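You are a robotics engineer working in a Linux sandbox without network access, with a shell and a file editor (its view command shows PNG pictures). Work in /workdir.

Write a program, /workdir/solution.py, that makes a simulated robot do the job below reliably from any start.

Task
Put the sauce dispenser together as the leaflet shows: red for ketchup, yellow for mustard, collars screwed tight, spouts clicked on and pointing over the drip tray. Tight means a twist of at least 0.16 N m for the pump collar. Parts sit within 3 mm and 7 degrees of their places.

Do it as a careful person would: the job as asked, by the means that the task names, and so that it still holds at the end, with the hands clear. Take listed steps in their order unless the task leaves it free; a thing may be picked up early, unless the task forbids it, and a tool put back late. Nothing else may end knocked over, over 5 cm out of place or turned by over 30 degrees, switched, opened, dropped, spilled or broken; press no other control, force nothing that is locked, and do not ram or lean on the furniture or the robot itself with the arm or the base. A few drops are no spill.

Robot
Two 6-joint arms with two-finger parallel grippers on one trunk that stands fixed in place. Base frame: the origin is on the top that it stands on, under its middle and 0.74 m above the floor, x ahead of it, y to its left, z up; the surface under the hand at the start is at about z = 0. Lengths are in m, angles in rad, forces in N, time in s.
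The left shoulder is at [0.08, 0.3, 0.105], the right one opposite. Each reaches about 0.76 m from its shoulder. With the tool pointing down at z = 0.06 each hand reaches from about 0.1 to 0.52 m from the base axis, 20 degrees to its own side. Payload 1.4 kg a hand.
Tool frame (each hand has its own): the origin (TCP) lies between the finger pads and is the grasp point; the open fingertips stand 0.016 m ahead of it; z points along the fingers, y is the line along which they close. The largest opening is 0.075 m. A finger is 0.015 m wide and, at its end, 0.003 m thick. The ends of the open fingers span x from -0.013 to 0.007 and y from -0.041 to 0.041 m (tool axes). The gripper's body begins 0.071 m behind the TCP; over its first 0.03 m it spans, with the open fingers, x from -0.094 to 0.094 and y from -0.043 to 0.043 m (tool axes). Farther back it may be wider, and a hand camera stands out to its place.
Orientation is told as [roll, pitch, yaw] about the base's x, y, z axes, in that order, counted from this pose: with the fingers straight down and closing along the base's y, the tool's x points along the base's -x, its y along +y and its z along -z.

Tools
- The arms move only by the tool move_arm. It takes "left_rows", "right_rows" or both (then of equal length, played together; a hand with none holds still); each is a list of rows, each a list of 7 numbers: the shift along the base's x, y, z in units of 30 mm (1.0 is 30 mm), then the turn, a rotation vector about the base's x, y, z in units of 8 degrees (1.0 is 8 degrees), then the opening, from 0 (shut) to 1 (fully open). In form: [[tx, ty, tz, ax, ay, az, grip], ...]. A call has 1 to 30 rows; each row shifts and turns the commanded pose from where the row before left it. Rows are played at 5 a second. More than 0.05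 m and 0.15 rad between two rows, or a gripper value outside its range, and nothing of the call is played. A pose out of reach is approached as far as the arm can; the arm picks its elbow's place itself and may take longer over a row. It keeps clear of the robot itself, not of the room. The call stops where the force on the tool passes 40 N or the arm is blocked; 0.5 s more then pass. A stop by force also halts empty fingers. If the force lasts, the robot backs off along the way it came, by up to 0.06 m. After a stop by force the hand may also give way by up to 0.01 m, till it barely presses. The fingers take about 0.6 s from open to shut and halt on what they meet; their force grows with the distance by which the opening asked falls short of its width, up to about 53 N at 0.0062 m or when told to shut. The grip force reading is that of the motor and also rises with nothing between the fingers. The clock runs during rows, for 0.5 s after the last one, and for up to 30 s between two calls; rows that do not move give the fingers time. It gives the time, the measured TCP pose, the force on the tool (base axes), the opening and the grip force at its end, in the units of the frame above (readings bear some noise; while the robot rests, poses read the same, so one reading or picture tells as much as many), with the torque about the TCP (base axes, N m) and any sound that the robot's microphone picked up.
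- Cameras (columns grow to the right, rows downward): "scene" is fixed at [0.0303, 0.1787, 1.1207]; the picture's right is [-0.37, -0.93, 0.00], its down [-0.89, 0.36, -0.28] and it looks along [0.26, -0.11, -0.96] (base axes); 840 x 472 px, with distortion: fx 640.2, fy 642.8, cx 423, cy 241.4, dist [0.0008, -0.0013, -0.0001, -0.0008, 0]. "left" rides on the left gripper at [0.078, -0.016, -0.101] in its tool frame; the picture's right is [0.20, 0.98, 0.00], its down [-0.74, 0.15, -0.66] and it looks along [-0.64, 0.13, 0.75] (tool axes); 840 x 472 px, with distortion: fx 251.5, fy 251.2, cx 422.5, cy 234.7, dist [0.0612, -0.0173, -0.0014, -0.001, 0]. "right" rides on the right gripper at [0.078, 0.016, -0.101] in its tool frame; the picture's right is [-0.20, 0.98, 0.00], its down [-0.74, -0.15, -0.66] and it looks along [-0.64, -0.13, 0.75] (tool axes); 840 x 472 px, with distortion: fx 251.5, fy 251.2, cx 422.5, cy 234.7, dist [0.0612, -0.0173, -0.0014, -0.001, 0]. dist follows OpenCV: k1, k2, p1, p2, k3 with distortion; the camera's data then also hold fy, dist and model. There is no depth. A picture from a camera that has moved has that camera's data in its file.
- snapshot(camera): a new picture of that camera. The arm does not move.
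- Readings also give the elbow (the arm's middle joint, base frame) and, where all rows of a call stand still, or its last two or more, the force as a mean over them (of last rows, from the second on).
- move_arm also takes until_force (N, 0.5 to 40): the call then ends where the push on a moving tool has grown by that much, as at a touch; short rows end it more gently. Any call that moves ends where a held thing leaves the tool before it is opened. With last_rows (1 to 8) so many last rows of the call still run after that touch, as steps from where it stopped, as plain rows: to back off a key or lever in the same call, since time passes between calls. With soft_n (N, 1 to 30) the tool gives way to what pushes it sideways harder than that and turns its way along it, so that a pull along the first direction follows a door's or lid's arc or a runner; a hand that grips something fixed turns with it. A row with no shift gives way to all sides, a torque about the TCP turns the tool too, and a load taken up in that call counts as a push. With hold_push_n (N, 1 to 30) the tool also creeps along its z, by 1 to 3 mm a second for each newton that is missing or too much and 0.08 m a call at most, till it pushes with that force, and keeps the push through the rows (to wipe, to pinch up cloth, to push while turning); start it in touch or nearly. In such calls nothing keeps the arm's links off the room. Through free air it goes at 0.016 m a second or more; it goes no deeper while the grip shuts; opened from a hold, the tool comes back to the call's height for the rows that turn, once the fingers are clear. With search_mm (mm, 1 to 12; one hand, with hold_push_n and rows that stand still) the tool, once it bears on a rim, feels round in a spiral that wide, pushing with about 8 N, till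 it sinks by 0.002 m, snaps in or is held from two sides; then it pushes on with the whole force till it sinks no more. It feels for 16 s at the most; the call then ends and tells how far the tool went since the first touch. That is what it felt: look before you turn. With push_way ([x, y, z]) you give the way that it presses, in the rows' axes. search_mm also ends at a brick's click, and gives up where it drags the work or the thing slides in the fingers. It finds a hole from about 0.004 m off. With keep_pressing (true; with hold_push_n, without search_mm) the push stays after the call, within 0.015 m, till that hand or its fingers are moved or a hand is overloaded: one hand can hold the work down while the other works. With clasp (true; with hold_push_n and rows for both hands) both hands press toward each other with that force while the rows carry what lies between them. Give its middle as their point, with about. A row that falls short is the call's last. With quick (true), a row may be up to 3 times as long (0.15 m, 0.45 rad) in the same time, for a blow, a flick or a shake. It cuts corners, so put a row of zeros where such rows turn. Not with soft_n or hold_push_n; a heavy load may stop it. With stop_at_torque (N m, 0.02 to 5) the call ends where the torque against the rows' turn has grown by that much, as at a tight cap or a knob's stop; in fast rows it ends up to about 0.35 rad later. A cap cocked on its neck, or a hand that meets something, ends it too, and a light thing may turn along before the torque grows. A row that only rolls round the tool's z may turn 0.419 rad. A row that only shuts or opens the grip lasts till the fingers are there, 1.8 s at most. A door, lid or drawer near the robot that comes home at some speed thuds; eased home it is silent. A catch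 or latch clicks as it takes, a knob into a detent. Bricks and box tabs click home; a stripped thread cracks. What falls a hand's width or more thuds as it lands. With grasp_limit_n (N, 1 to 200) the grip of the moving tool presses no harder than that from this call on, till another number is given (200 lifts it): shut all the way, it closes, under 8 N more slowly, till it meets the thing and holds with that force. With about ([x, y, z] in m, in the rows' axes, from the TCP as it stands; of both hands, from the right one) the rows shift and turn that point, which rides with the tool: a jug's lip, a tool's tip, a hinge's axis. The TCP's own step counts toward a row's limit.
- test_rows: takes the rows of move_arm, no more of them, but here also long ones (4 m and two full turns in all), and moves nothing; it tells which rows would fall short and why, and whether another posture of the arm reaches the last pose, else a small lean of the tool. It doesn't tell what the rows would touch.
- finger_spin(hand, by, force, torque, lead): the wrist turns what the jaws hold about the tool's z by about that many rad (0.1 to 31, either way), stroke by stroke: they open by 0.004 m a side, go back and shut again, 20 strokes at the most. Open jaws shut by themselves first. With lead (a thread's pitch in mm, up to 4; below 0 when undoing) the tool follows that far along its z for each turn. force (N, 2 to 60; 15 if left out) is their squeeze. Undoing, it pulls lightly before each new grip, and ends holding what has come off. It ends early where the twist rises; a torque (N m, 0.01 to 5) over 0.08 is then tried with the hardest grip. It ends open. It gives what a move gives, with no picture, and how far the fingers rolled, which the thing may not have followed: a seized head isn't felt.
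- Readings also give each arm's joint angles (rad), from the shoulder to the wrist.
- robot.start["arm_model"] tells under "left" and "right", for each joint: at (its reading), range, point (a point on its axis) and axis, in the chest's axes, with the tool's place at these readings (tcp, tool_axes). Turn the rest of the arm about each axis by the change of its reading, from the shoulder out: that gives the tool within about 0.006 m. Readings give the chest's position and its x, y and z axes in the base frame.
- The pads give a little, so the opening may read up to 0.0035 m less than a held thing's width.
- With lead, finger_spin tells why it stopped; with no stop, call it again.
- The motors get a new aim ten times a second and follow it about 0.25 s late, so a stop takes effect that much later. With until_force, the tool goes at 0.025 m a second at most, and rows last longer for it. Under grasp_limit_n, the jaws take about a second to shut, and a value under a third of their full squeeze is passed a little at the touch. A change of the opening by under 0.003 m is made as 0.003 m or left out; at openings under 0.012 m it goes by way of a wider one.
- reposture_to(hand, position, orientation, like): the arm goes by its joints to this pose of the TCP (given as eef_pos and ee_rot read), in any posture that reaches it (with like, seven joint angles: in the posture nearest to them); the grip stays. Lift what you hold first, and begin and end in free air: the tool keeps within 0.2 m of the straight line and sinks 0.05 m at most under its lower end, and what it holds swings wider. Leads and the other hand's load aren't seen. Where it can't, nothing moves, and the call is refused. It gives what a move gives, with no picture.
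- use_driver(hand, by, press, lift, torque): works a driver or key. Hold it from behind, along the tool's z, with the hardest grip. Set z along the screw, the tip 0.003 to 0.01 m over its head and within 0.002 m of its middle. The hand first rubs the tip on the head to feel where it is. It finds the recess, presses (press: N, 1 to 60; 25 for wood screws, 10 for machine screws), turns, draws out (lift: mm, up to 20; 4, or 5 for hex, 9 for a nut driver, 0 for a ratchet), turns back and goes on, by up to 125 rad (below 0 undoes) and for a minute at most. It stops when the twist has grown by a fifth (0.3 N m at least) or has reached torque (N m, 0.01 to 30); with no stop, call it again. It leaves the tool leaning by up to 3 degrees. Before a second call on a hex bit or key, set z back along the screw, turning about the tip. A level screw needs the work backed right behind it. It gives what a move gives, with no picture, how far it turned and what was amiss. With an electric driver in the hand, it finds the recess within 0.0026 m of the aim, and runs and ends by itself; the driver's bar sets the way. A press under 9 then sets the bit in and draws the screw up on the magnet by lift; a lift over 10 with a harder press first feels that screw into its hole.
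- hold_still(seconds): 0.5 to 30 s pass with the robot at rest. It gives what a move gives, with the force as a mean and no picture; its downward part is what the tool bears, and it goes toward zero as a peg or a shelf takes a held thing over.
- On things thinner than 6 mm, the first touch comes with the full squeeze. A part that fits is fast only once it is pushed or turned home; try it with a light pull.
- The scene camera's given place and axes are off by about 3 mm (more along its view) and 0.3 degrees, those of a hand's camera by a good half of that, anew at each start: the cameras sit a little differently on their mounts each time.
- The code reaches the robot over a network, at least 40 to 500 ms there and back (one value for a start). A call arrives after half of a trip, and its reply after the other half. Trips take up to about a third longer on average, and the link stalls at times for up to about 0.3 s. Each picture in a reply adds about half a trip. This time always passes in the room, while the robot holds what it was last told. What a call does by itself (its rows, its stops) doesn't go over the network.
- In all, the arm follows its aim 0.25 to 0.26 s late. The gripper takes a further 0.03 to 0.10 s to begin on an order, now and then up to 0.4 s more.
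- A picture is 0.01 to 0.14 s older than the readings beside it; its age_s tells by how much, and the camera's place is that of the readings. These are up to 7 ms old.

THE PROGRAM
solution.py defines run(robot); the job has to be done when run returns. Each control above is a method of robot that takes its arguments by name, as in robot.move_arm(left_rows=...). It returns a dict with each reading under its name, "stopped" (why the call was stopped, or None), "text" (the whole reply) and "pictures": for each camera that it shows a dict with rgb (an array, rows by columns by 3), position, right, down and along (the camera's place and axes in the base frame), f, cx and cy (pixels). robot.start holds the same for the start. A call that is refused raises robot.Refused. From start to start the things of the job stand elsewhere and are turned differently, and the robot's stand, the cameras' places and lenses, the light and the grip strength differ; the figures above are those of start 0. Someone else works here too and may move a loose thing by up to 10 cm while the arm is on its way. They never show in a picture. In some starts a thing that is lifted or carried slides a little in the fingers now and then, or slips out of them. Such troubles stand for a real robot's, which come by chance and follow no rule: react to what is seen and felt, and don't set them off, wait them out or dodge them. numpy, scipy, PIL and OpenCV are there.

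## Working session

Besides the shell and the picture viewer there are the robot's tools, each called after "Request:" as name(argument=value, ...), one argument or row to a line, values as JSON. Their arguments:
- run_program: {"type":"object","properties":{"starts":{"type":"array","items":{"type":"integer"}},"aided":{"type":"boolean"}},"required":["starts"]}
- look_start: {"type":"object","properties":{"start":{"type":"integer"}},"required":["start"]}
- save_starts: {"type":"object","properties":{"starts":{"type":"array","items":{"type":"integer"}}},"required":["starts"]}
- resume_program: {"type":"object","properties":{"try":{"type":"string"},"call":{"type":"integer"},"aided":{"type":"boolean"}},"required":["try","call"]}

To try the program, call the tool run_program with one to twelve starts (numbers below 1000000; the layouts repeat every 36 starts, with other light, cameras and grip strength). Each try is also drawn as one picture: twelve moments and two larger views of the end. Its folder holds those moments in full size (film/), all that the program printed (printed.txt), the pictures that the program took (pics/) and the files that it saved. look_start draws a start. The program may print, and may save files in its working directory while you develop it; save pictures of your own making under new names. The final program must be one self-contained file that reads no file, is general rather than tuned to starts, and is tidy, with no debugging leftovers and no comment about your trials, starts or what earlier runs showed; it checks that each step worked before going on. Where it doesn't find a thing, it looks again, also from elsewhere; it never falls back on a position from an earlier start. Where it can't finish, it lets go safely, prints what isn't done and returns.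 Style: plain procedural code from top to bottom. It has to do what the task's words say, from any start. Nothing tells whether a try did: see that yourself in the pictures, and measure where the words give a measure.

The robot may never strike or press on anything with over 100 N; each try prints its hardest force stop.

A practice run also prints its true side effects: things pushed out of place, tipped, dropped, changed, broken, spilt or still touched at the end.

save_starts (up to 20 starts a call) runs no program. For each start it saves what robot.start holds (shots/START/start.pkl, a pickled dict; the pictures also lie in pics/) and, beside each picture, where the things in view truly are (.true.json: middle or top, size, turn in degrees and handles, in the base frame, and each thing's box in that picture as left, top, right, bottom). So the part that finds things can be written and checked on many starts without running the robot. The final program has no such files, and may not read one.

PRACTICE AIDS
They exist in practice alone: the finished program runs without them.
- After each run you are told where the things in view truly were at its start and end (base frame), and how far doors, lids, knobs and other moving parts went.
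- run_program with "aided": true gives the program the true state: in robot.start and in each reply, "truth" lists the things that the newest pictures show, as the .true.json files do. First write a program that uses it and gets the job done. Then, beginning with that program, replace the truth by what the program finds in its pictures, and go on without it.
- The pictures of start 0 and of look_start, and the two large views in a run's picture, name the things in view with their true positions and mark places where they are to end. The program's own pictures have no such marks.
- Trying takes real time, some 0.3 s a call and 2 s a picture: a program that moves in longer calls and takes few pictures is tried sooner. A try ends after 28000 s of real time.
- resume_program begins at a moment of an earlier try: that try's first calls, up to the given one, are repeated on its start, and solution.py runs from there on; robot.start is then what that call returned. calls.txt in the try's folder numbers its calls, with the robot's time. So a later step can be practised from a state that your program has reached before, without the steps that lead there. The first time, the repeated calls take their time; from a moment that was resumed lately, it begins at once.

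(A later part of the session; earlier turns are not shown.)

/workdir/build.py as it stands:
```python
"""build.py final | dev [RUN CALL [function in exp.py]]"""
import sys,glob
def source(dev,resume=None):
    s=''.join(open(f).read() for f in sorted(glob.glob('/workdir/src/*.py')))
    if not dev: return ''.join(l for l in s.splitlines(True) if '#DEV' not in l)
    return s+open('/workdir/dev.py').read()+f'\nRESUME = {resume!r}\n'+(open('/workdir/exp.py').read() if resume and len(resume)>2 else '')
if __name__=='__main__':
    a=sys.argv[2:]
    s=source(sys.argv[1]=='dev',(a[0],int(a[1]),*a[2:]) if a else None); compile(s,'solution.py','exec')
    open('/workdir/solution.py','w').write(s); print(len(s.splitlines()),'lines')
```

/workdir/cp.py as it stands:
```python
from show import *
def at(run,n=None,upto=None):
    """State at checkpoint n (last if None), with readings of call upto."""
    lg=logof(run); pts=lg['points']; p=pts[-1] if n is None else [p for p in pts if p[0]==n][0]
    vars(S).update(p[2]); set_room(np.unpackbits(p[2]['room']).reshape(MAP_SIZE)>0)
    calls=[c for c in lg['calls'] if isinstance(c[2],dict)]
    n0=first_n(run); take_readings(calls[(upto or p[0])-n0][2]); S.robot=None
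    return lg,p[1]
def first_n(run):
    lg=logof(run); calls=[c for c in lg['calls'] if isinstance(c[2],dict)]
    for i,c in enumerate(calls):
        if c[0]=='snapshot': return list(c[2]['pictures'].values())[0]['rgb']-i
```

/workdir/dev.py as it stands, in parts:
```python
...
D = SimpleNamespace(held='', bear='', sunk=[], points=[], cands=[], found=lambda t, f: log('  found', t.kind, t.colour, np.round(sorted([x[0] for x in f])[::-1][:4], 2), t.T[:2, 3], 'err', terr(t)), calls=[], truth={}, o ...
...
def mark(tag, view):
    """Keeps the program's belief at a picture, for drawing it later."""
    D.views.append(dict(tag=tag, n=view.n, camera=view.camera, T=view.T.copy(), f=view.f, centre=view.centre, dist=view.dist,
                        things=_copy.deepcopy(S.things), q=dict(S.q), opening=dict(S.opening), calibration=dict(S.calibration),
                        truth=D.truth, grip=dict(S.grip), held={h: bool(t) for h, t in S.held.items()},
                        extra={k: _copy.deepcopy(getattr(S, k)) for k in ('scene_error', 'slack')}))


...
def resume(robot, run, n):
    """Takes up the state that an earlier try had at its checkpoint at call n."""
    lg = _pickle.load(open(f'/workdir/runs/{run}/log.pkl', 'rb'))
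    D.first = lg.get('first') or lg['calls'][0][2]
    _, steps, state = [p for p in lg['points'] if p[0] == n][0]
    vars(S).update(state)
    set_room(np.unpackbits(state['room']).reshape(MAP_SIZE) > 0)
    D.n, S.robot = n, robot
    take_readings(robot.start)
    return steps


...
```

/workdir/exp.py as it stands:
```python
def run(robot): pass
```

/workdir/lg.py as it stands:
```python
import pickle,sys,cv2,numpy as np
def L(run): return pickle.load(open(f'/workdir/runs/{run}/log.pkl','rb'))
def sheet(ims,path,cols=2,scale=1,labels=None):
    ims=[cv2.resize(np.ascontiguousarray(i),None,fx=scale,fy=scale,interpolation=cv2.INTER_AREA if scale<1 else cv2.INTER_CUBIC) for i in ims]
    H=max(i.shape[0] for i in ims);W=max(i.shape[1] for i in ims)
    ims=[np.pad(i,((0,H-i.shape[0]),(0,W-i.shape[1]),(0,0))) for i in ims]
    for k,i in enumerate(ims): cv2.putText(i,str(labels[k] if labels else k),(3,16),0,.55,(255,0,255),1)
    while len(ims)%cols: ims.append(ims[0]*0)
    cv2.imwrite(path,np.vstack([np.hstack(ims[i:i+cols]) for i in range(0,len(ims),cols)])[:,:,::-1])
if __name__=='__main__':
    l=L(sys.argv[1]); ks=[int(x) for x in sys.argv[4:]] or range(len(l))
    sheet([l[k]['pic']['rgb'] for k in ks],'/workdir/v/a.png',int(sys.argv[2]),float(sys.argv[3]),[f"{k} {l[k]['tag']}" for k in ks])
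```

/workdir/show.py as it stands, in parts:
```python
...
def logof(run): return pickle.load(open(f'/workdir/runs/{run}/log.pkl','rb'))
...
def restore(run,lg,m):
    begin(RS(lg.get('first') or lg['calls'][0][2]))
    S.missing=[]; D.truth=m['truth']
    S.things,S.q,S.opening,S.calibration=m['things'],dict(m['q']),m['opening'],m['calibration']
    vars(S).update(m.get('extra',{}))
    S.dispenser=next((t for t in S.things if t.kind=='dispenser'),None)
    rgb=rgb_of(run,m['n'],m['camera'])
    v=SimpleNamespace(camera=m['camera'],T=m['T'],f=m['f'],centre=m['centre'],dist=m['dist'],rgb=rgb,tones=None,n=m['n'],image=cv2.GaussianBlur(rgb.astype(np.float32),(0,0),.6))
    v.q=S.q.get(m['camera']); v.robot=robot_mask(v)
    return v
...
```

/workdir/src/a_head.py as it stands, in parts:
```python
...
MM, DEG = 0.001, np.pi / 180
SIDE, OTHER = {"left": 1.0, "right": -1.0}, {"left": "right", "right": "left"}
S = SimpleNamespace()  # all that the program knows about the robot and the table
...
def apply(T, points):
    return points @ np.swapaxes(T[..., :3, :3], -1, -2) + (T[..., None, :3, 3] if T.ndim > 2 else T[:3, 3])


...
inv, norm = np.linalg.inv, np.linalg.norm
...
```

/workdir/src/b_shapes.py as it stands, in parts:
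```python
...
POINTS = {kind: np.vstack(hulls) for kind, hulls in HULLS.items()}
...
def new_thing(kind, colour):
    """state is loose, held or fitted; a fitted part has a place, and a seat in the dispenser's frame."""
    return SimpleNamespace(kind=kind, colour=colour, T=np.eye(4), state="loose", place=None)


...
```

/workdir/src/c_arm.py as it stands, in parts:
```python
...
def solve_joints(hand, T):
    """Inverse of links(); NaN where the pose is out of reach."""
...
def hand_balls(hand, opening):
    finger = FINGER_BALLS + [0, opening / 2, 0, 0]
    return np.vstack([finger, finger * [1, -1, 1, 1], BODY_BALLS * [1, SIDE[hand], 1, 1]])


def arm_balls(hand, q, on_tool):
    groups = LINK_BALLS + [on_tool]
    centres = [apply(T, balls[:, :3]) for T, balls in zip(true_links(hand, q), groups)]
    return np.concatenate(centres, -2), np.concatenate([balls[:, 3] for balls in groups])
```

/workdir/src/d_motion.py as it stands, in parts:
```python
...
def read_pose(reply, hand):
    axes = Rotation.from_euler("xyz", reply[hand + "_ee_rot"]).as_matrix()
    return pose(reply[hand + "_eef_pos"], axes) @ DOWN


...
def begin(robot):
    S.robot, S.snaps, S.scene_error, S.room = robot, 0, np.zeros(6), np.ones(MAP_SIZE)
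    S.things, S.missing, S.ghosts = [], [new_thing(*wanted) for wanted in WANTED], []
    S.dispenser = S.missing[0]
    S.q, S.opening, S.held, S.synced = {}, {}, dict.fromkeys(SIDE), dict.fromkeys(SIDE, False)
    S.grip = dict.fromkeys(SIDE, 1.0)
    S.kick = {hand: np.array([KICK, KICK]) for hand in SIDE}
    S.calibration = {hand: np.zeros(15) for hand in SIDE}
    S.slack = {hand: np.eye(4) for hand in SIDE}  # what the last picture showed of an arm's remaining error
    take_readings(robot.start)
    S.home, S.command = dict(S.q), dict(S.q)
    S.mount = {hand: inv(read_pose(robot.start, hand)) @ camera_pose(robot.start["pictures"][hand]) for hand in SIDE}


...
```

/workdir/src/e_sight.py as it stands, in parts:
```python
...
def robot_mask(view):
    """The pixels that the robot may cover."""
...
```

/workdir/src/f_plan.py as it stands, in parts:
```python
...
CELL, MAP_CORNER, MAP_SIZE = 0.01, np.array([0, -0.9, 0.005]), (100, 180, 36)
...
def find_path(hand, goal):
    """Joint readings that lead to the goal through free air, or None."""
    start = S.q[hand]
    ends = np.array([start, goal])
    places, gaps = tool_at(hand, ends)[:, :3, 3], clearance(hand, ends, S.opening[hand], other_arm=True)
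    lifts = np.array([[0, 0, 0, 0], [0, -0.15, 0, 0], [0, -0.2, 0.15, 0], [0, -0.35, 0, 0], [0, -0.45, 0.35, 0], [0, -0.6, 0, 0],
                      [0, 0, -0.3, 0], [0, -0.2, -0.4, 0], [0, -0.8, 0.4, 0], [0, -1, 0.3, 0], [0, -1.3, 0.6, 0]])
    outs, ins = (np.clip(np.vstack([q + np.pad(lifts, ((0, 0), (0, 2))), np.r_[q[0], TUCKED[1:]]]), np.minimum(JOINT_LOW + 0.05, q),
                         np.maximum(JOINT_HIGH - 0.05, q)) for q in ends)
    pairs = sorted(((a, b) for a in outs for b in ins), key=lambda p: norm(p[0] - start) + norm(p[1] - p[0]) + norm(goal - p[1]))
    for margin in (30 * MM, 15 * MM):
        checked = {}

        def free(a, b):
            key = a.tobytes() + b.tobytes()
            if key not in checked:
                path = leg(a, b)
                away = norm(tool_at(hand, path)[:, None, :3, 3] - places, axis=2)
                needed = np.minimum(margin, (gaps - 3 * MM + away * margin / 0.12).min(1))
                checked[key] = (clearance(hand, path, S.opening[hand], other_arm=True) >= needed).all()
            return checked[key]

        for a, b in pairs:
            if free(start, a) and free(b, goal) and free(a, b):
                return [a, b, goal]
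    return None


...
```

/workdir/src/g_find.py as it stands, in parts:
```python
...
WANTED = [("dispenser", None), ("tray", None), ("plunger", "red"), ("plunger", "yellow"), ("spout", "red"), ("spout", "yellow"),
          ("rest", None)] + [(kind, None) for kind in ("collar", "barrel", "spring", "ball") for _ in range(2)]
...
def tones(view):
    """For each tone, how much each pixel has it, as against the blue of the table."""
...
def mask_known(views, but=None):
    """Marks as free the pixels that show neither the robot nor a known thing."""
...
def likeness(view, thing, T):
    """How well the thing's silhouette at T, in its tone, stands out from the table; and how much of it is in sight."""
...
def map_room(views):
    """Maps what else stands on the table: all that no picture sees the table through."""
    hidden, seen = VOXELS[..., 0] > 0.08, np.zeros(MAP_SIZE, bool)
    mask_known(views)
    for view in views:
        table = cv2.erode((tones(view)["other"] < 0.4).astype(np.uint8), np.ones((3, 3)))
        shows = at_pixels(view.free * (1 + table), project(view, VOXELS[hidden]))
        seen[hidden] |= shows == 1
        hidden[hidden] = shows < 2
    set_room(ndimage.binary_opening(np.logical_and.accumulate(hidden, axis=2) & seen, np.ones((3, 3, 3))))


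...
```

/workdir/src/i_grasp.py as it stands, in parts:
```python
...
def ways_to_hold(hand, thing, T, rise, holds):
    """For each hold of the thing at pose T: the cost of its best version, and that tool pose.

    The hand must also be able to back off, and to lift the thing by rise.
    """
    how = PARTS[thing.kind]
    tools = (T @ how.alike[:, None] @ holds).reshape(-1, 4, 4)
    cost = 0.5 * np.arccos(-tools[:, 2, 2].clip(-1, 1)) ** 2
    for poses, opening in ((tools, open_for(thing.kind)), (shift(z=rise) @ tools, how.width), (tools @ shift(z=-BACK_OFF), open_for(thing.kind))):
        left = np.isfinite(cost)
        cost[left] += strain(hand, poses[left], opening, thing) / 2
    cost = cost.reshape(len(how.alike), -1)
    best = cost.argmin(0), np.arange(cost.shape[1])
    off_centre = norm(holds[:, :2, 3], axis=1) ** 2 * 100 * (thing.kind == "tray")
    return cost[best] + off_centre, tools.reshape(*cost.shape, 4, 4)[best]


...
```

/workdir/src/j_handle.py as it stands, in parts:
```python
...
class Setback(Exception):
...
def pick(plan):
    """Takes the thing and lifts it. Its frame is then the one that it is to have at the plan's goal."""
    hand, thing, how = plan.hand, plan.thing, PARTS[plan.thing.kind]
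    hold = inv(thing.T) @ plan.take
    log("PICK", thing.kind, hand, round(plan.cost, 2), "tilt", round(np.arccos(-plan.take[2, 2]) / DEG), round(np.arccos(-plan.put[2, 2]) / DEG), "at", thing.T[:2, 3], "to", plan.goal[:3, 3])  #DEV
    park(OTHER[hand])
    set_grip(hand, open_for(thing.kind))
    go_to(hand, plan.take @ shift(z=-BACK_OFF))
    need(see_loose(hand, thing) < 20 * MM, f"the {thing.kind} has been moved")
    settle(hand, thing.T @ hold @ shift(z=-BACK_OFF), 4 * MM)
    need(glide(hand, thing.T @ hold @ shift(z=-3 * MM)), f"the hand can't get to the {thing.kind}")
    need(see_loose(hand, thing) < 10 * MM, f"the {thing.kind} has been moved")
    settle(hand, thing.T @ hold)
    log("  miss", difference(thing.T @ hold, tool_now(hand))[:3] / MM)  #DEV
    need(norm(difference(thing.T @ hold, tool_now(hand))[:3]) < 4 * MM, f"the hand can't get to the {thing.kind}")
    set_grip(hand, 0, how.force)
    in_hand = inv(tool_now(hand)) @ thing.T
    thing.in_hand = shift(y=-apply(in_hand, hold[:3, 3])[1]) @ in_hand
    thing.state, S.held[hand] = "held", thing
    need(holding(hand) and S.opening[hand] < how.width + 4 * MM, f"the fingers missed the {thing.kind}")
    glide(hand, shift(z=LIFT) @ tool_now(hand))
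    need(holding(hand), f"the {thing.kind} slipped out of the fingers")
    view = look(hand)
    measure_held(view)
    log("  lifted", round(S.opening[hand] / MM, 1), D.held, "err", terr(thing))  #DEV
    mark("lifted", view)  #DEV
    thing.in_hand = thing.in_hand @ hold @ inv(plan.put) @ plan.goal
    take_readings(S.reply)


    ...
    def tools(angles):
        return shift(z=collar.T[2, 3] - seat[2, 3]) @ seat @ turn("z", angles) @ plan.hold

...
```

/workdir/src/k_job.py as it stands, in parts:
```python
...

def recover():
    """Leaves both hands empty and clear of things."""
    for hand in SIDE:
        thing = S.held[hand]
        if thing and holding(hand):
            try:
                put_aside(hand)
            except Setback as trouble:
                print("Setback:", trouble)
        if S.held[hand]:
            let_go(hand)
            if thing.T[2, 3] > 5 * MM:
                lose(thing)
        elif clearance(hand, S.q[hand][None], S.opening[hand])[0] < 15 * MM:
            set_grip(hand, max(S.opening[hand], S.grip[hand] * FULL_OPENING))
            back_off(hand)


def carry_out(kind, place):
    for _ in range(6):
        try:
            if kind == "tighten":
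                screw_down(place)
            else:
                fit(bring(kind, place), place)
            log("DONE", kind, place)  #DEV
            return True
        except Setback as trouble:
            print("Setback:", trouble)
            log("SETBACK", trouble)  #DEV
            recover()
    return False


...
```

```bash
cd /workdir && cat >> cp.py <<'E'
def roomimg(sc=4):
    h=(S.room==0).sum(2); im=cv2.applyColorMap((h*7).astype(np.uint8),cv2.COLORMAP_JET)[:,:,::-1].copy(); im[h==0]=255
    im=cv2.resize(im[::-1,::-1],None,fx=sc,fy=sc,interpolation=0)
    px=lambda p:(int((0.9-p[1])/CELL*sc-sc/2),int((1.0-p[0])/CELL*sc-sc/2))
    for t in S.things:
        cv2.polylines(im,[cv2.convexHull(np.array([px(p) for p in apply(t.T,POINTS[t.kind])]))],True,(0,0,0),1)
    for hd in SIDE:
        c,r=arm_balls(hd,S.q[hd],hand_balls(hd,S.opening[hd]))
        for a,b in zip(c,r): cv2.circle(im,px(a),int(b/CELL*sc),(255,0,255),1)
    return im
E
cat > t.py <<'E'
from cp import *
lg,steps=at('017_start21',154,157)
a=roomimg(5)
b=cv2.imread('runs/016_start21/pics/000_scene.png')[:,:,::-1]
sheet([a,cv2.resize(b,(900,500))],'v/a.png',1,1,['',''])
E
python3 t.py
```

```text
(no output)
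```

View /workdir/v/a.png

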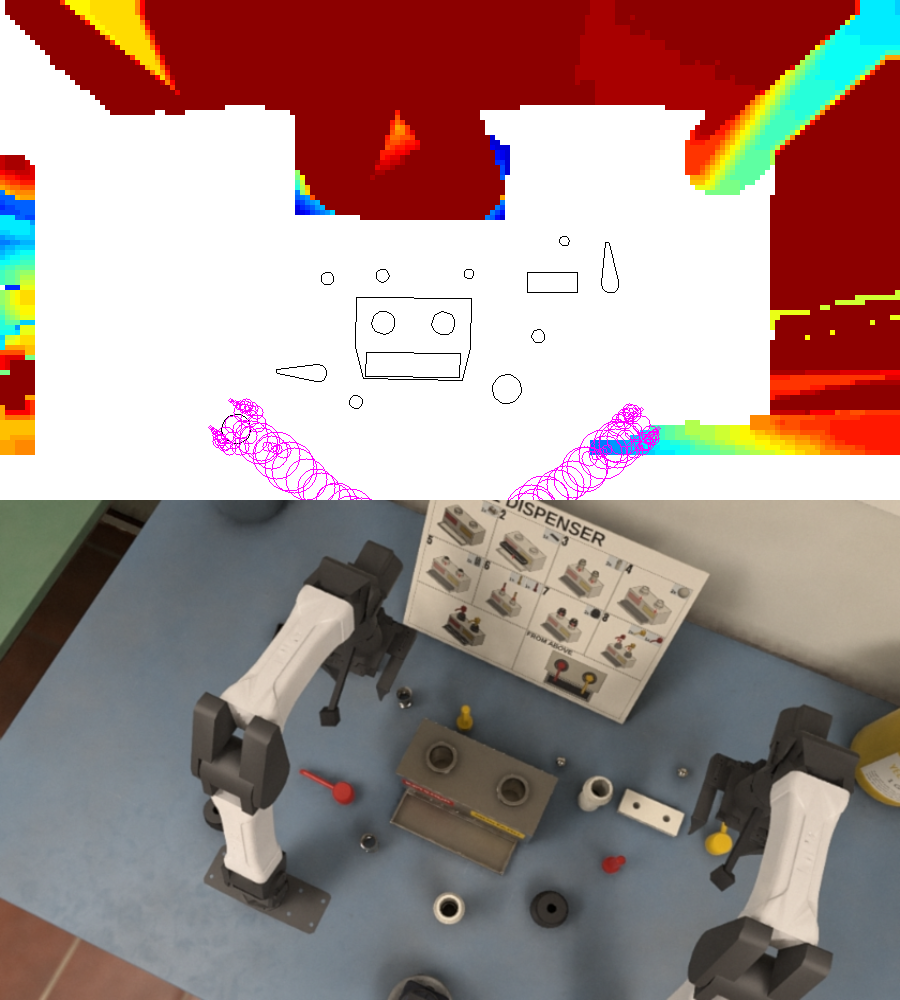

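```bash
cd /workdir && cat > ed.py <<'E'
def sub(f,a,b,n=1):
    import glob
    f=glob.glob('/workdir/src/'+f+'*')[0] if not f.endswith('.py') else '/workdir/'+f
    s=open(f).read(); assert s.count(a)==n,(f,a,s.count(a)); open(f,'w').write(s.replace(a,b))
def cut(f,a,b,new):
    """Replaces from a up to (not including) b; b None: to the end."""
    import glob
    f=glob.glob('/workdir/src/'+f+'*')[0] if not f.endswith('.py') else '/workdir/'+f
    s=open(f).read(); assert s.count(a)==1,(f,a,s.count(a)); i=s.index(a); j=len(s) if b is None else s.index(b,i+1)
    open(f,'w').write(s[:i]+new+s[j:])
E
python3 - <<'E'
from ed import *
sub('g','np.logical_and.accumulate(hidden, axis=2) & seen','np.logical_and.accumulate(hidden & seen, axis=2)')
sub('f','for margin in (30 * MM, 15 * MM):','for margin in (30 * MM, 15 * MM, 6 * MM):')
sub('i','''    cost = 0.5 * np.arccos(-tools[:, 2, 2].clip(-1, 1)) ** 2
''','''    cost = 0.5 * np.arccos(-tools[:, 2, 2].clip(-1, 1)) ** 2
    for failed in S.failed:
        cost += 0.5 * (failed.hand == hand) * (np.minimum(*[norm(tools - T, axis=(1, 2)) for T in (failed.take, failed.put)]) < 0.45)
''')
sub('j','''    hold = inv(thing.T) @ plan.take
''','''    hold, S.plan = inv(thing.T) @ plan.take, plan
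''')
sub('k','''def carry_out(kind, place):
    for _ in range(6):
        try:
''','''def carry_out(kind, place):
    """Does one step. After a setback it is tried again, by preference with another hold."""
    S.failed = []
    for _ in range(6):
        S.plan = None
        try:
''')
sub('k','''            recover()
    return False''','''            S.failed += [S.plan] if S.plan else []
            recover()
    return False''')
sub('d','S.things, S.missing, S.ghosts = [], [new_thing(*wanted) for wanted in WANTED], []','S.things, S.missing, S.ghosts, S.failed = [], [new_thing(*wanted) for wanted in WANTED], [], []')
E
cat > t.py <<'E'
from cp import *
run='016_start21'; lg=logof(run)
views=[restore(run,lg,m) for m in lg['views'] if m['tag']=='survey']
E
grep -n "v.robot=robot_mask" show.py; sed -n 1,5p dev.py >/dev/null; python3 - <<'E'
from ed import *
sub('dev.py',"truth=D.truth, grip","robot=np.packbits(view.robot), truth=D.truth, grip")
sub('show.py',"v.robot=robot_mask(v)","v.robot=np.unpackbits(m['robot']).reshape(rgb.shape[:2])>0 if 'robot' in m else robot_mask(v)")
sub('dev.py',"    vars(S).update(state)\n","    S.failed = []\n    vars(S).update(state)\n")
E
python3 build.py dev
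```

```text
24:    v.q=S.q.get(m['camera']); v.robot=robot_mask(v)
1961 lines
```

Request:
run_program(
  starts=[21],
  aided=true,
)

```text
start 21: the program ran to its end; ended at 727 s after 532 calls; force stops 0; side effects: none; picture: runs/018_start21/film.png
truly, at the start (base frame, m): sauce dispenser middle [0.317, 0.068, 0.052], turned -91.0 degrees; drip tray middle [0.469, 0.403, 0.011], turned 102.0 degrees; pump barrel middle [0.15, 0.023, 0.049], turned -12.0 degrees; valve ball middle [0.448, -0.044, 0.01], turned 118.0 degrees; pump spring middle [0.192, 0.181, 0.02], turned 172.0 degrees; pump plunger middle [0.323, -0.182, 0.04], turned -66.0 degrees; pump barrel middle [0.408, -0.111, 0.049], turned -60.0 degrees; valve ball middle [0.515, -0.234, 0.01], turned -29.0 degrees; pump spring middle [0.439, 0.239, 0.02], turned 16.0 degrees; pump plunger middle [0.444, 0.13, 0.04], turned -131.0 degrees; pump collar middle [0.138, 0.42, 0.02], turned -161.0 degrees; pump spout middle [0.25, 0.293, 0.015], turned 177.0 degrees; pump collar middle [0.217, -0.119, 0.02], turned 94.0 degrees; pump spout middle [0.462, -0.323, 0.015], turned 95.0 degrees; ball rest middle [0.43, -0.21, 0.007], turned -90.0 degrees; leaflet middle [0.658, 0.093, 0.133], turned -92.0 degrees
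truly, at the end (base frame, m): sauce dispenser middle [0.317, 0.068, 0.052], turned -91.0 degrees; drip tray middle [0.266, 0.063, 0.019], turned 89.0 degrees; pump barrel middle [0.349, 0.127, 0.078], turned 33.0 degrees; pump plunger middle [0.349, 0.126, 0.135], turned -21.0 degrees; pump barrel middle [0.349, 0.008, 0.078], turned -41.0 degrees; pump spring middle [0.349, 0.008, 0.075], turned -9.0 degrees; pump plunger middle [0.444, 0.13, 0.04], turned -131.0 degrees; pump collar middle [0.138, 0.42, 0.02], turned -161.0 degrees; pump spout middle [0.25, 0.293, 0.015], turned 177.0 degrees; pump collar middle [0.217, -0.119, 0.02], turned 94.0 degrees; pump spout middle [0.462, -0.323, 0.015], turned 95.0 degrees; ball rest middle [0.43, -0.21, 0.007], turned -90.0 degrees
Setback: the tray isn't in its place
Setback: the dispenser is no longer where it was
Setback: the dispenser is no longer where it was
Setback: the plunger is no longer where it was
Setback: the plunger is nowhere to be seen
Setback: the plunger is nowhere to be seen
Setback: the plunger is nowhere to be seen
Setback: the plunger is nowhere to be seen
Setback: the plunger is nowhere to be seen
Not done: plunger (yellow), collar (red), tighten (red), collar (yellow), tighten (yellow), spout (red), spout (yellow)
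```

```bash
cd /workdir; grep -v "found\|miss \|  loose" runs/018_start21/dbg.txt | cut -c1-215 | head -120
```

```text
[32 58s] calibration [0.76 0.75 0.76 0.85 0.89 0.82 0.82 0.82 0.8  0.79 0.8  0.82 0.8 ] {'left': (array([ 0.02,  0.11, -0.62, -2.17,  0.7 ,  0.03]), array([-13.4,  -0.6,   2.7,   0.5,   0.4,  -0.6])), 'right': (arra
[32 58s] SURVEY [] missing []
[33 58s] PICK tray left 1.65 tilt 0 0 at [0.468 0.404] to [0.265 0.068 0.005]
[42 77s]   lifted 2.2 held 0.76 [ 0.541  0.476 -0.396 -0.263  1.143  0.262] err [-1.9  0.2  0.8 -0.6]
[44 83s]   high bear 0.75 [-0.589 -1.189 -0.277 -0.192 -0.401  0.127] same 0.58 0.20 rel (array([-0.5, -1.7, -1. ]), 1) aim [0. 0. 0.]
[55 91s]   lined 3 6 0.5 bear 0.77 [-1.745 -1.773  0.201 -0.221 -0.13  -0.052] same 0.85 0.43 rel (array([ 0. , -1.7, -1.8]), 0)
[58 94s]   sunk True [38.3, 34.7] [-2.236  1.906 -4.355]
[58 94s]   lowered [-2.236  1.906  0.645] [-0.1, 0.7, -1.3]
[61 97s]   seated 0.82 [-0.908  1.518  1.846  1.658 -1.435  0.419] bear 0.76 [-2.635 -1.356 -0.11  -0.237  0.05  -0.292] ('drip tray', [0.264, 0.071, 0.019], 90.0, 2, [0.004, 0.033])
[61 97s] SETBACK the tray isn't in its place
[62 97s] PICK tray right 1.63 tilt 14 12 at [0.264 0.07 ] to [0.265 0.068 0.005]
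[75 120s]     refit tray 0.49 0.8
[75 120s]   lifted 2.2 held 0.80 [-6.4   -1.111  2.607 -2.241  1.056  0.228] err [-1.3  4.8  0.9  0.3]
[77 122s]     refit dispenser 0.44 0.4
[77 122s] bear 0.44 [-0.825 -0.156  1.448  0.57  -0.111  0.191]
[77 122s] SETBACK the dispenser is no longer where it was
[90 142s]   set down [32.2, 27.7, 25.3, 23.9, 23.7, 22.2] [ 0.276 -0.359 -0.005]
[93 145s] PICK tray right 1.86 tilt 0 0 at [ 0.276 -0.359] to [0.265 0.068 0.005]
[103 156s]   lifted 2.2 held 0.51 [-0.435  0.02  -0.969 -0.004  1.1    1.136] err [-2.8 -2.9  2.5 -1. ]
[105 164s]     refit dispenser 0.5 0.51
[105 164s]   high bear 0.50 [-0.135  0.064 -0.207  0.299 -0.654 -0.032] same 0.54 0.24 rel (array([-1.4,  4. , -0.2]), 1) aim [0. 0. 0.]
[107 165s]     refit dispenser 0.44 0.46
[107 165s] bear 0.44 [-0.54   0.139  0.334  0.359 -0.729  0.096]
[107 165s] SETBACK the dispenser is no longer where it was
[119 183s]   set down [30.0, 26.2, 23.9, 22.1, 21.9, 21.9, 21.8] [ 0.237 -0.438 -0.005]
[122 186s] PICK tray right 2.2 tilt 24 24 at [ 0.237 -0.438] to [0.265 0.068 0.005]
[132 198s]   lifted 2.2 held 0.81 [ 0.344 -0.959  0.249 -0.393 -0.043 -0.527] err [-0.3 -1.6  0.8  0.9]
[134 204s]     refit dispenser 0.45 0.5
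[134 204s]   high bear 0.45 [ 1.164 -0.201  0.182  0.125 -0.831 -0.507] same 0.60 0.37 rel (array([-3.1,  5.4,  1.2]), 1) aim [0. 0. 0.]
[136 206s]     refit dispenser 0.49 0.5
[141 210s]     refit dispenser 0.54 0.59
[145 214s]     refit dispenser 0.52 0.55
[148 216s]     refit dispenser 0.5 0.57
[148 216s]   lined 3 9 1.1 bear 0.50 [-1.115 -0.33   1.721  0.389 -0.461  0.04 ] same 0.60 0.46 rel (array([ 0.6,  4.9, -0.3]), 1)
[151 220s]   sunk True [39.4, 35.1] [-0.321 -0.996 -3.382]
[152 221s]   lowered [-0.797 -0.415  3.07 ] [0.1, 0.9, 1.3]
[155 224s]     refit dispenser 0.54 0.42
[155 224s]   seated 0.7 [ 1.512  1.483 -1.957  0.512  0.672 -0.553] bear 0.54 [-0.495 -0.428  1.565 -0.175 -0.708 -0.207] ('drip tray', [0.266, 0.063, 0.019], 89.0, 2, [0.004, 0.033])
[155 224s] DONE tray front
[156 224s] PICK barrel left 0.95 tilt 24 24 at [0.149 0.021] to [0.349 0.127 0.031]
[167 243s]   lifted 34.8 held 0.81 [ 0.991  0.079 -0.953  0.318 -0.186 -0.142] err [-3.8 -3.3  0.4]
[169 248s]   high bear 0.86 [-0.259  1.003 -0.404 -0.012  0.018  0.095] same 0.83 0.07 rel (array([-0.6,  0.1, -0.2]), 1) aim [0. 0. 0.]
[173 250s]   lined 1 1 0.4 bear 0.85 [-0.42   0.787 -0.295  0.098  0.14  -0.021] same 0.81 0.09 rel (array([-0.8,  0. ,  0. ]), 1)
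[177 254s]   sunk True [202.8, 199.5, 194.1] [-1.144 -0.998 -8.316]
[182 262s]   lowered [-1.575  0.843 -0.172] [0.2, -0.7, -0.4]
[185 265s]   seated 0.74 [-0.578  0.122 -0.265 -0.134  0.208 -0.   ] bear 0.79 [-0.769  0.57  -0.067  0.178  0.139  0.001] ('pump barrel', [0.349, 0.128, 0.078], 32.0, 0, [0.029, 0.126])
[185 265s] DONE barrel red
[186 265s] PICK barrel right 1.18 tilt 24 24 at [ 0.407 -0.112] to [0.348 0.007 0.031]
[196 281s]   lifted 34.8 held 0.84 [-0.053  0.059  0.392 -0.112  0.278  0.048] err [-1.3 -1.3  0. ]
[198 285s]   high bear 0.79 [ 0.164 -0.474  1.384 -0.002 -0.432 -0.342] same 0.82 0.14 rel (array([ 0.9,  0.1, -0.6]), 1) aim [0. 0. 0.]
[203 288s]   lined 1 2 0.7 bear 0.80 [-0.003 -0.432  1.52   0.049 -0.337 -0.291] same 0.81 0.14 rel (array([-0.1,  0.4, -0. ]), 1)
[207 293s]   sunk True [202.5, 199.3, 196.2] [-0.664  0.799 -7.489]
[211 299s]   lowered [-1.531  0.495 -2.648] [0.2, -0.3, -0.9]
[214 302s]   seated 0.82 [ 0.748  0.598 -0.087  0.328 -0.004  0.   ] bear 0.78 [-1.322  0.8    0.636  0.186 -0.482 -0.031] ('pump barrel', [0.348, 0.008, 0.078], -46.0, 0, [0.029, 0.126])
[214 302s] DONE barrel yellow
[215 302s] PICK ball right 1.69 tilt 12 35 at [ 0.513 -0.234] to [0.349 0.127 0.128]
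[226 317s]   lifted 17.5 held 0.68 [ 1.584  0.089 -0.246  0.009 -1.219 -0.003] err [-4.7 -0.1  0.3]
[228 322s]   high bear 0.75 [ 0.139  0.134  2.483 -0.164 -0.423 -1.121] held 0.68 [ 1.584  0.089 -0.246  0.009 -1.219 -0.003] rel (array([-1.2, -3.6,  0.5]), 21) aim [0. 0. 0.]
[233 326s]   lined 1 2 0.6 bear 0.68 [-1.474  0.883  2.49   0.003 -0.23  -0.681] held 0.68 [ 1.584  0.089 -0.246  0.009 -1.219 -0.003] rel (array([-1.9, -2.6,  0.2]), 21)
[234 326s]   sunk True [] [ 0.336 -0.571  2.583]
[234 326s]   lowered [ 0.336 -0.571 -1.417] [-2.1, -3.5, -3.6]
[237 330s]   mouth 0.79 bear 0.74 [ 0.117  0.068  2.647  0.351 -0.274 -0.437]
[237 330s] DONE ball red
[238 330s] PICK ball right 1.71 tilt 12 24 at [ 0.447 -0.043] to [0.348 0.007 0.128]
[250 344s]     refit ball 0.48 0.71
[250 344s]   lifted 17.5 held 0.71 [ 2.1   -0.142 -0.219  0.008 -1.982 -0.006] err [-4.4 -1.  -0.5]
[252 348s]   high bear 0.77 [-0.468  0.506  0.571  0.137 -0.286 -0.024] held 0.71 [ 2.1   -0.142 -0.219  0.008 -1.982 -0.006] rel (array([-2.5, -2.3,  0.6]), 9) aim [0. 0. 0.]
[257 351s]   lined 1 2 0.4 bear 0.75 [-0.429  0.076  0.546  0.167 -0.167 -0.19 ] held 0.71 [ 2.1   -0.142 -0.219  0.008 -1.982 -0.006] rel (array([-2.5, -2.2,  0. ]), 9)
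[258 352s]   sunk True [] [-0.537 -0.026  4.179]
[258 352s]   lowered [-0.537 -0.026  0.179] [-0.7, -1.2, -1.1]
[261 356s]   mouth 0.78 bear 0.80 [-0.411  0.495  0.643  0.2   -0.305 -0.032]
[261 356s] DONE ball yellow
[262 356s] PICK spring left 1.05 tilt 24 24 at [0.191 0.183] to [0.349 0.127 0.108]
[277 376s]   lifted 25.2 held 0.74 [-0.107  0.415 -0.2   -0.225 -0.347  0.091] err [-2.8  0.1  0.6]
[279 379s]   high bear 0.79 [-0.724  0.331  0.184  0.189 -0.229  0.065] same 0.72 0.08 rel (array([-0.6,  1.3,  0.4]), 2) aim [0. 0. 0.]
[294 392s]   lined 3 10 1.1 bear 0.82 [-1.071 -0.332 -0.273  0.23  -0.148 -0.042] same 0.72 0.08 rel (array([-0.7,  0.8,  0.6]), 1)
[299 397s]   sunk True [166.7, 162.5, 159.5, 154.9] [ 0.663  0.309 -9.704]
[300 398s]   lowered [-1.613  0.969 -0.04 ] [0.8, -0.4, -0.3]
[303 401s]   mouth 0.82 bear 0.78 [-0.973 -0.06  -0.743 -0.237 -0.337 -0.287]
[303 401s] DONE spring red
[304 401s] PICK spring left 1.27 tilt 24 24 at [0.438 0.24 ] to [0.348 0.007 0.108]
[315 414s]   lifted 24.7 held 0.65 [ 0.05  -0.067 -1.201  0.024  1.209 -0.012] err [-2.   0.7  0.8]
[317 418s]   high bear 0.75 [-1.055 -0.113  0.808  0.293  0.107  0.761] same 0.66 0.17 rel (array([ 0.6,  0.2, -0.9]), 1) aim [0. 0. 0.]
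[328 427s]   lined 3 6 0.7 bear 0.71 [-0.974  0.086  0.397 -0.154  0.113  0.205] same 0.66 0.17 rel (array([ 0.9, -0.6,  0.2]), 1)
[333 432s]   sunk False [165.8, 163.7, 163.6, 163.4] [-0.529 -0.13  -0.711]
[335 433s]   high bear 0.77 [-1.197 -0.016  0.614  0.27   0.039  0.603] same 0.71 0.17 rel (array([ 0.6, -0.1, -0.2]), 1) aim [ 0.834 -0.092 -0.031]
[343 439s]   lined 2 4 0.8 bear 0.74 [-1.083  0.17   0.558  0.067  0.037  0.479] same 0.71 0.17 rel (array([ 0.8, -0.6, -0.2]), 1)
[347 443s]   sunk True [164.8, 163.3, 155.1] [ 0.43  -0.659 -9.459]
[348 444s]   lowered [-1.417  1.112 -1.844] [2.1, -1.3, 1.8]
[351 448s]   mouth 0.74 bear 0.72 [-0.74   0.497  0.379 -0.349  0.177  0.042]
[351 448s] DONE spring yellow
[352 448s] PICK plunger right 1.28 tilt 35 35 at [ 0.322 -0.183] to [0.349 0.127 0.097]
[366 468s]   lifted 12.2 held 0.93 [ 0.161  0.096  0.755  0.252  0.09  -0.178] err [-2.  -1.  -0.5]
[368 471s]     refit dispenser 0.4 0.8
[368 471s]   high bear 0.80 [ 1.062  2.672  4.858  0.115 -0.85  -0.665] same 0.91 0.05 rel (array([ 0.4, -1.8, -0.2]), 1) aim [0. 0. 0.]
[375 478s]     refit dispenser 0.49 0.69
[392 494s]   lined 5 17 0.6 bear 0.72 [ 0.819  0.09   1.96   0.582 -0.099 -0.08 ] same 0.89 0.36 rel (array([-0.5,  0.3,  0.5]), 0)
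[400 502s]   sunk False [203.9, 203.7, 202.3, 202.4, 202.2, 202.2, 202.2] [5.084 8.902 1.511]
[401 502s]   high bear 0.76 [ 0.67   0.152  2.491  0.445  0.077 -0.168] same 0.95 0.32 rel (array([-0.5, -0.1,  0.3]), 0) aim [-0.706 -0.449  1.364]
[403 504s]   lined 0 0 0.5 bear 0.74 [ 0.857  0.789  2.706  0.642 -0.177 -0.025] same 0.86 0.26 rel (array([-1.1,  0.5,  0.3]), 1)
[413 514s]   sunk False [202.8, 202.2, 202.1, 202.1, 202.2, 202.4, 203.1, 199.0, 191.7] [22.07  31.965  2.945]
[414 514s]     refit dispenser 0.35 0.81
[414 514s]   high bear 0.81 [ 2.268  3.132  6.173  0.606 -0.138 -0.355] same 0.90 0.25 rel (array([ 0.5,  1.3, -0.3]), 3) aim [-1.227 -1.088  2.253]
[416 517s]     refit dispenser 0.51 0.77
[424 524s]   lined 2 6 0.5 bear 0.73 [ 0.688  0.189  1.832  0.638 -0.489 -0.269] same 0.87 0.43 rel (array([ 0.1, -0.1,  0.4]), 0)
[427 527s]   sunk True [200.8, 194.9] [-0.981  0.963 -6.719]
[428 529s]   lowered [-0.529  0.417  0.542] [0.4, 1.2, -0.2]
[431 532s]   seated 0.88 [ 0.067 -0.616  0.441  0.716 -0.123  0.   ] bear 0.75 [ 0.709 -0.815  3.157  0.473 -0.427 -0.53 ] ('pump plunger', [0.349, 0.126, 0.135], -21.0, 0, [0.095, 0.175])
[431 532s] DONE plunger red
[432 532s] PICK plunger left 1.38 tilt 24 24 at [0.443 0.129] to [0.348 0.007 0.097]
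[437 542s] SETBACK the plunger is no longer where it was
[457 578s] SETBACK the plunger is nowhere to be seen
[476 615s] SETBACK the plunger is nowhere to be seen
[494 650s] SETBACK the plunger is nowhere to be seen
[513 686s] SETBACK the plunger is nowhere to be seen
[531 721s] SETBACK the plunger is nowhere to be seen
[532 727s] cpu 36
```

```bash
cd /workdir && grep -n "^\[43[5-7]" runs/018_start21/dbg.txt | cut -c1-200; python3 show.py 018_start21 77 134 155 435 -g 1.3 -s 1.0
```

```text
161:[436 542s]   loose plunger 0.03 0.91 [-6.164  3.123  0.   ] err [-6.9  2.4 -0. ]
162:[437 542s] SETBACK the plunger is no longer where it wasTraceback (most recent call last):
  File "/workdir/show.py", line 52, in <module>
    m=[m for m in lg['views'] if m['n']==n][-1]
      ~~~~~~~~~~~~~~~~~~~~~~~~~~~~~~~~~~~~~^^^^
IndexError: list index out of range
```

View /workdir/v/a.png

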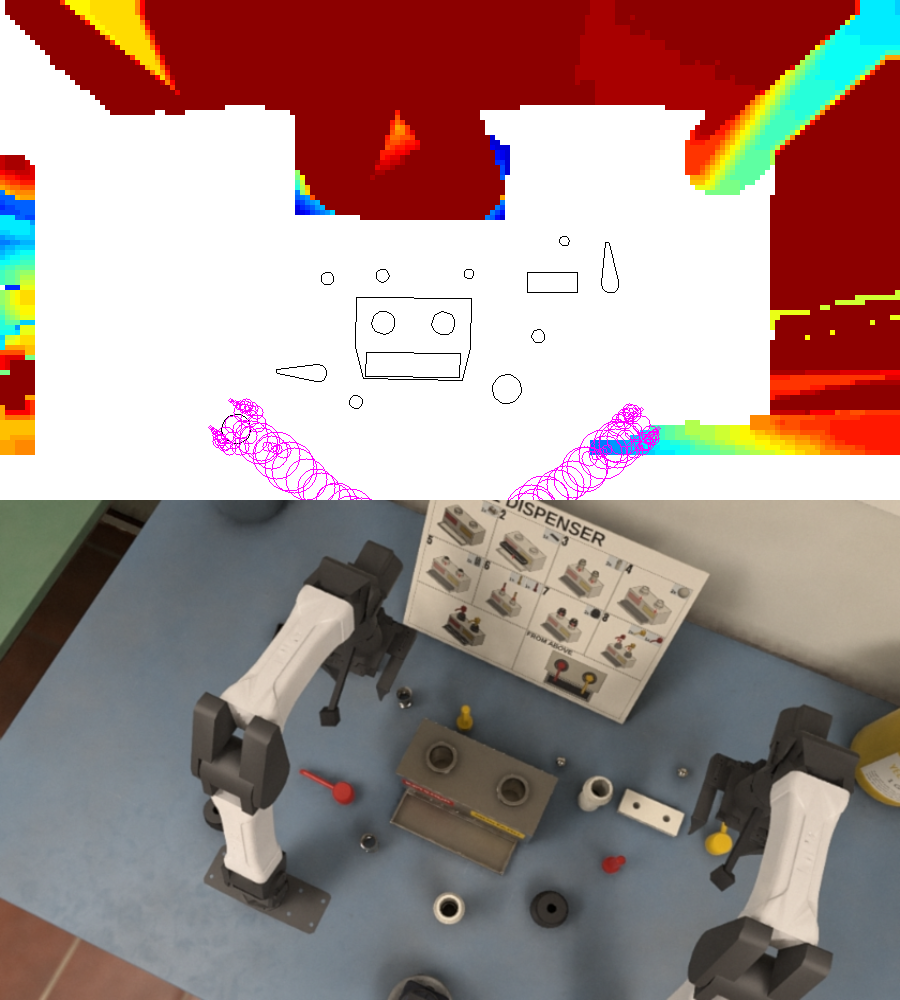

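```bash
cd /workdir && python3 show.py 018_start21 77 134 155 436 -g 1.3 -s 1.0
```

```text
(no output)
```

View /workdir/v/a.png

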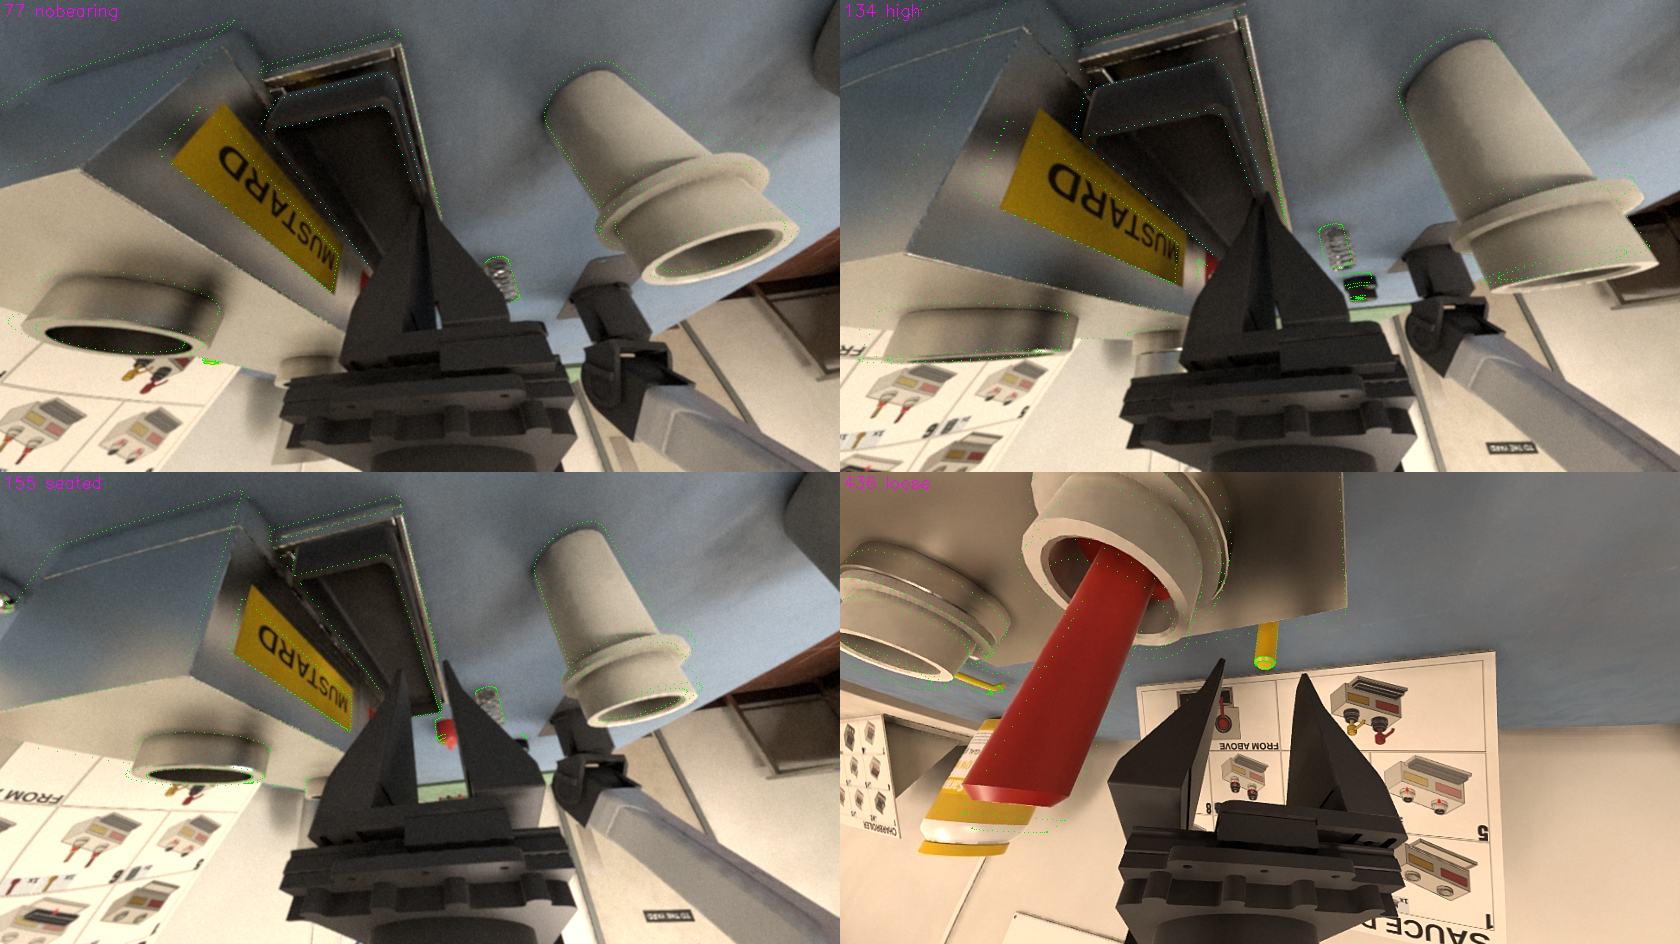

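```bash
cd /workdir && cat > t.py <<'E'
from cp import *
run='018_start21'; lg=logof(run)
calls=[c for c in lg['calls'] if isinstance(c[2],dict)]
q0=None
for n in list(range(392,414)):
    c=calls[n]; q=solve_joints('right',read_pose(c[2],'right'))
    print(n,c[0],((q-q0)*1e3).round(0) if q0 is not None else q,c[2]['right_force'],c[2]['right_torque']); q0=q
m=[m for m in lg['views'] if m['n']==436][0]; v=restore(run,lg,m)
t=[t for t in S.things if t.kind=='plunger' and t.colour=='yellow'][0]
mask_known([v],t); print(likeness(v,t,t.T))
T=tones(v); sheet([np.uint8(np.dstack([T['other'],T['yellow'],v.free*.5])*255)],'v/a.png',1,1,[''])
E
python3 t.py
```

```text
Traceback (most recent call last):
  File "/workdir/t.py", line 6, in <module>
    c=calls[n]; q=solve_joints('right',read_pose(c[2],'right'))
                                       ~~~~~~~~~^^^^^^^^^^^^^^
  File "sol", line 339, in read_pose
KeyError: 'right_ee_rot'
```

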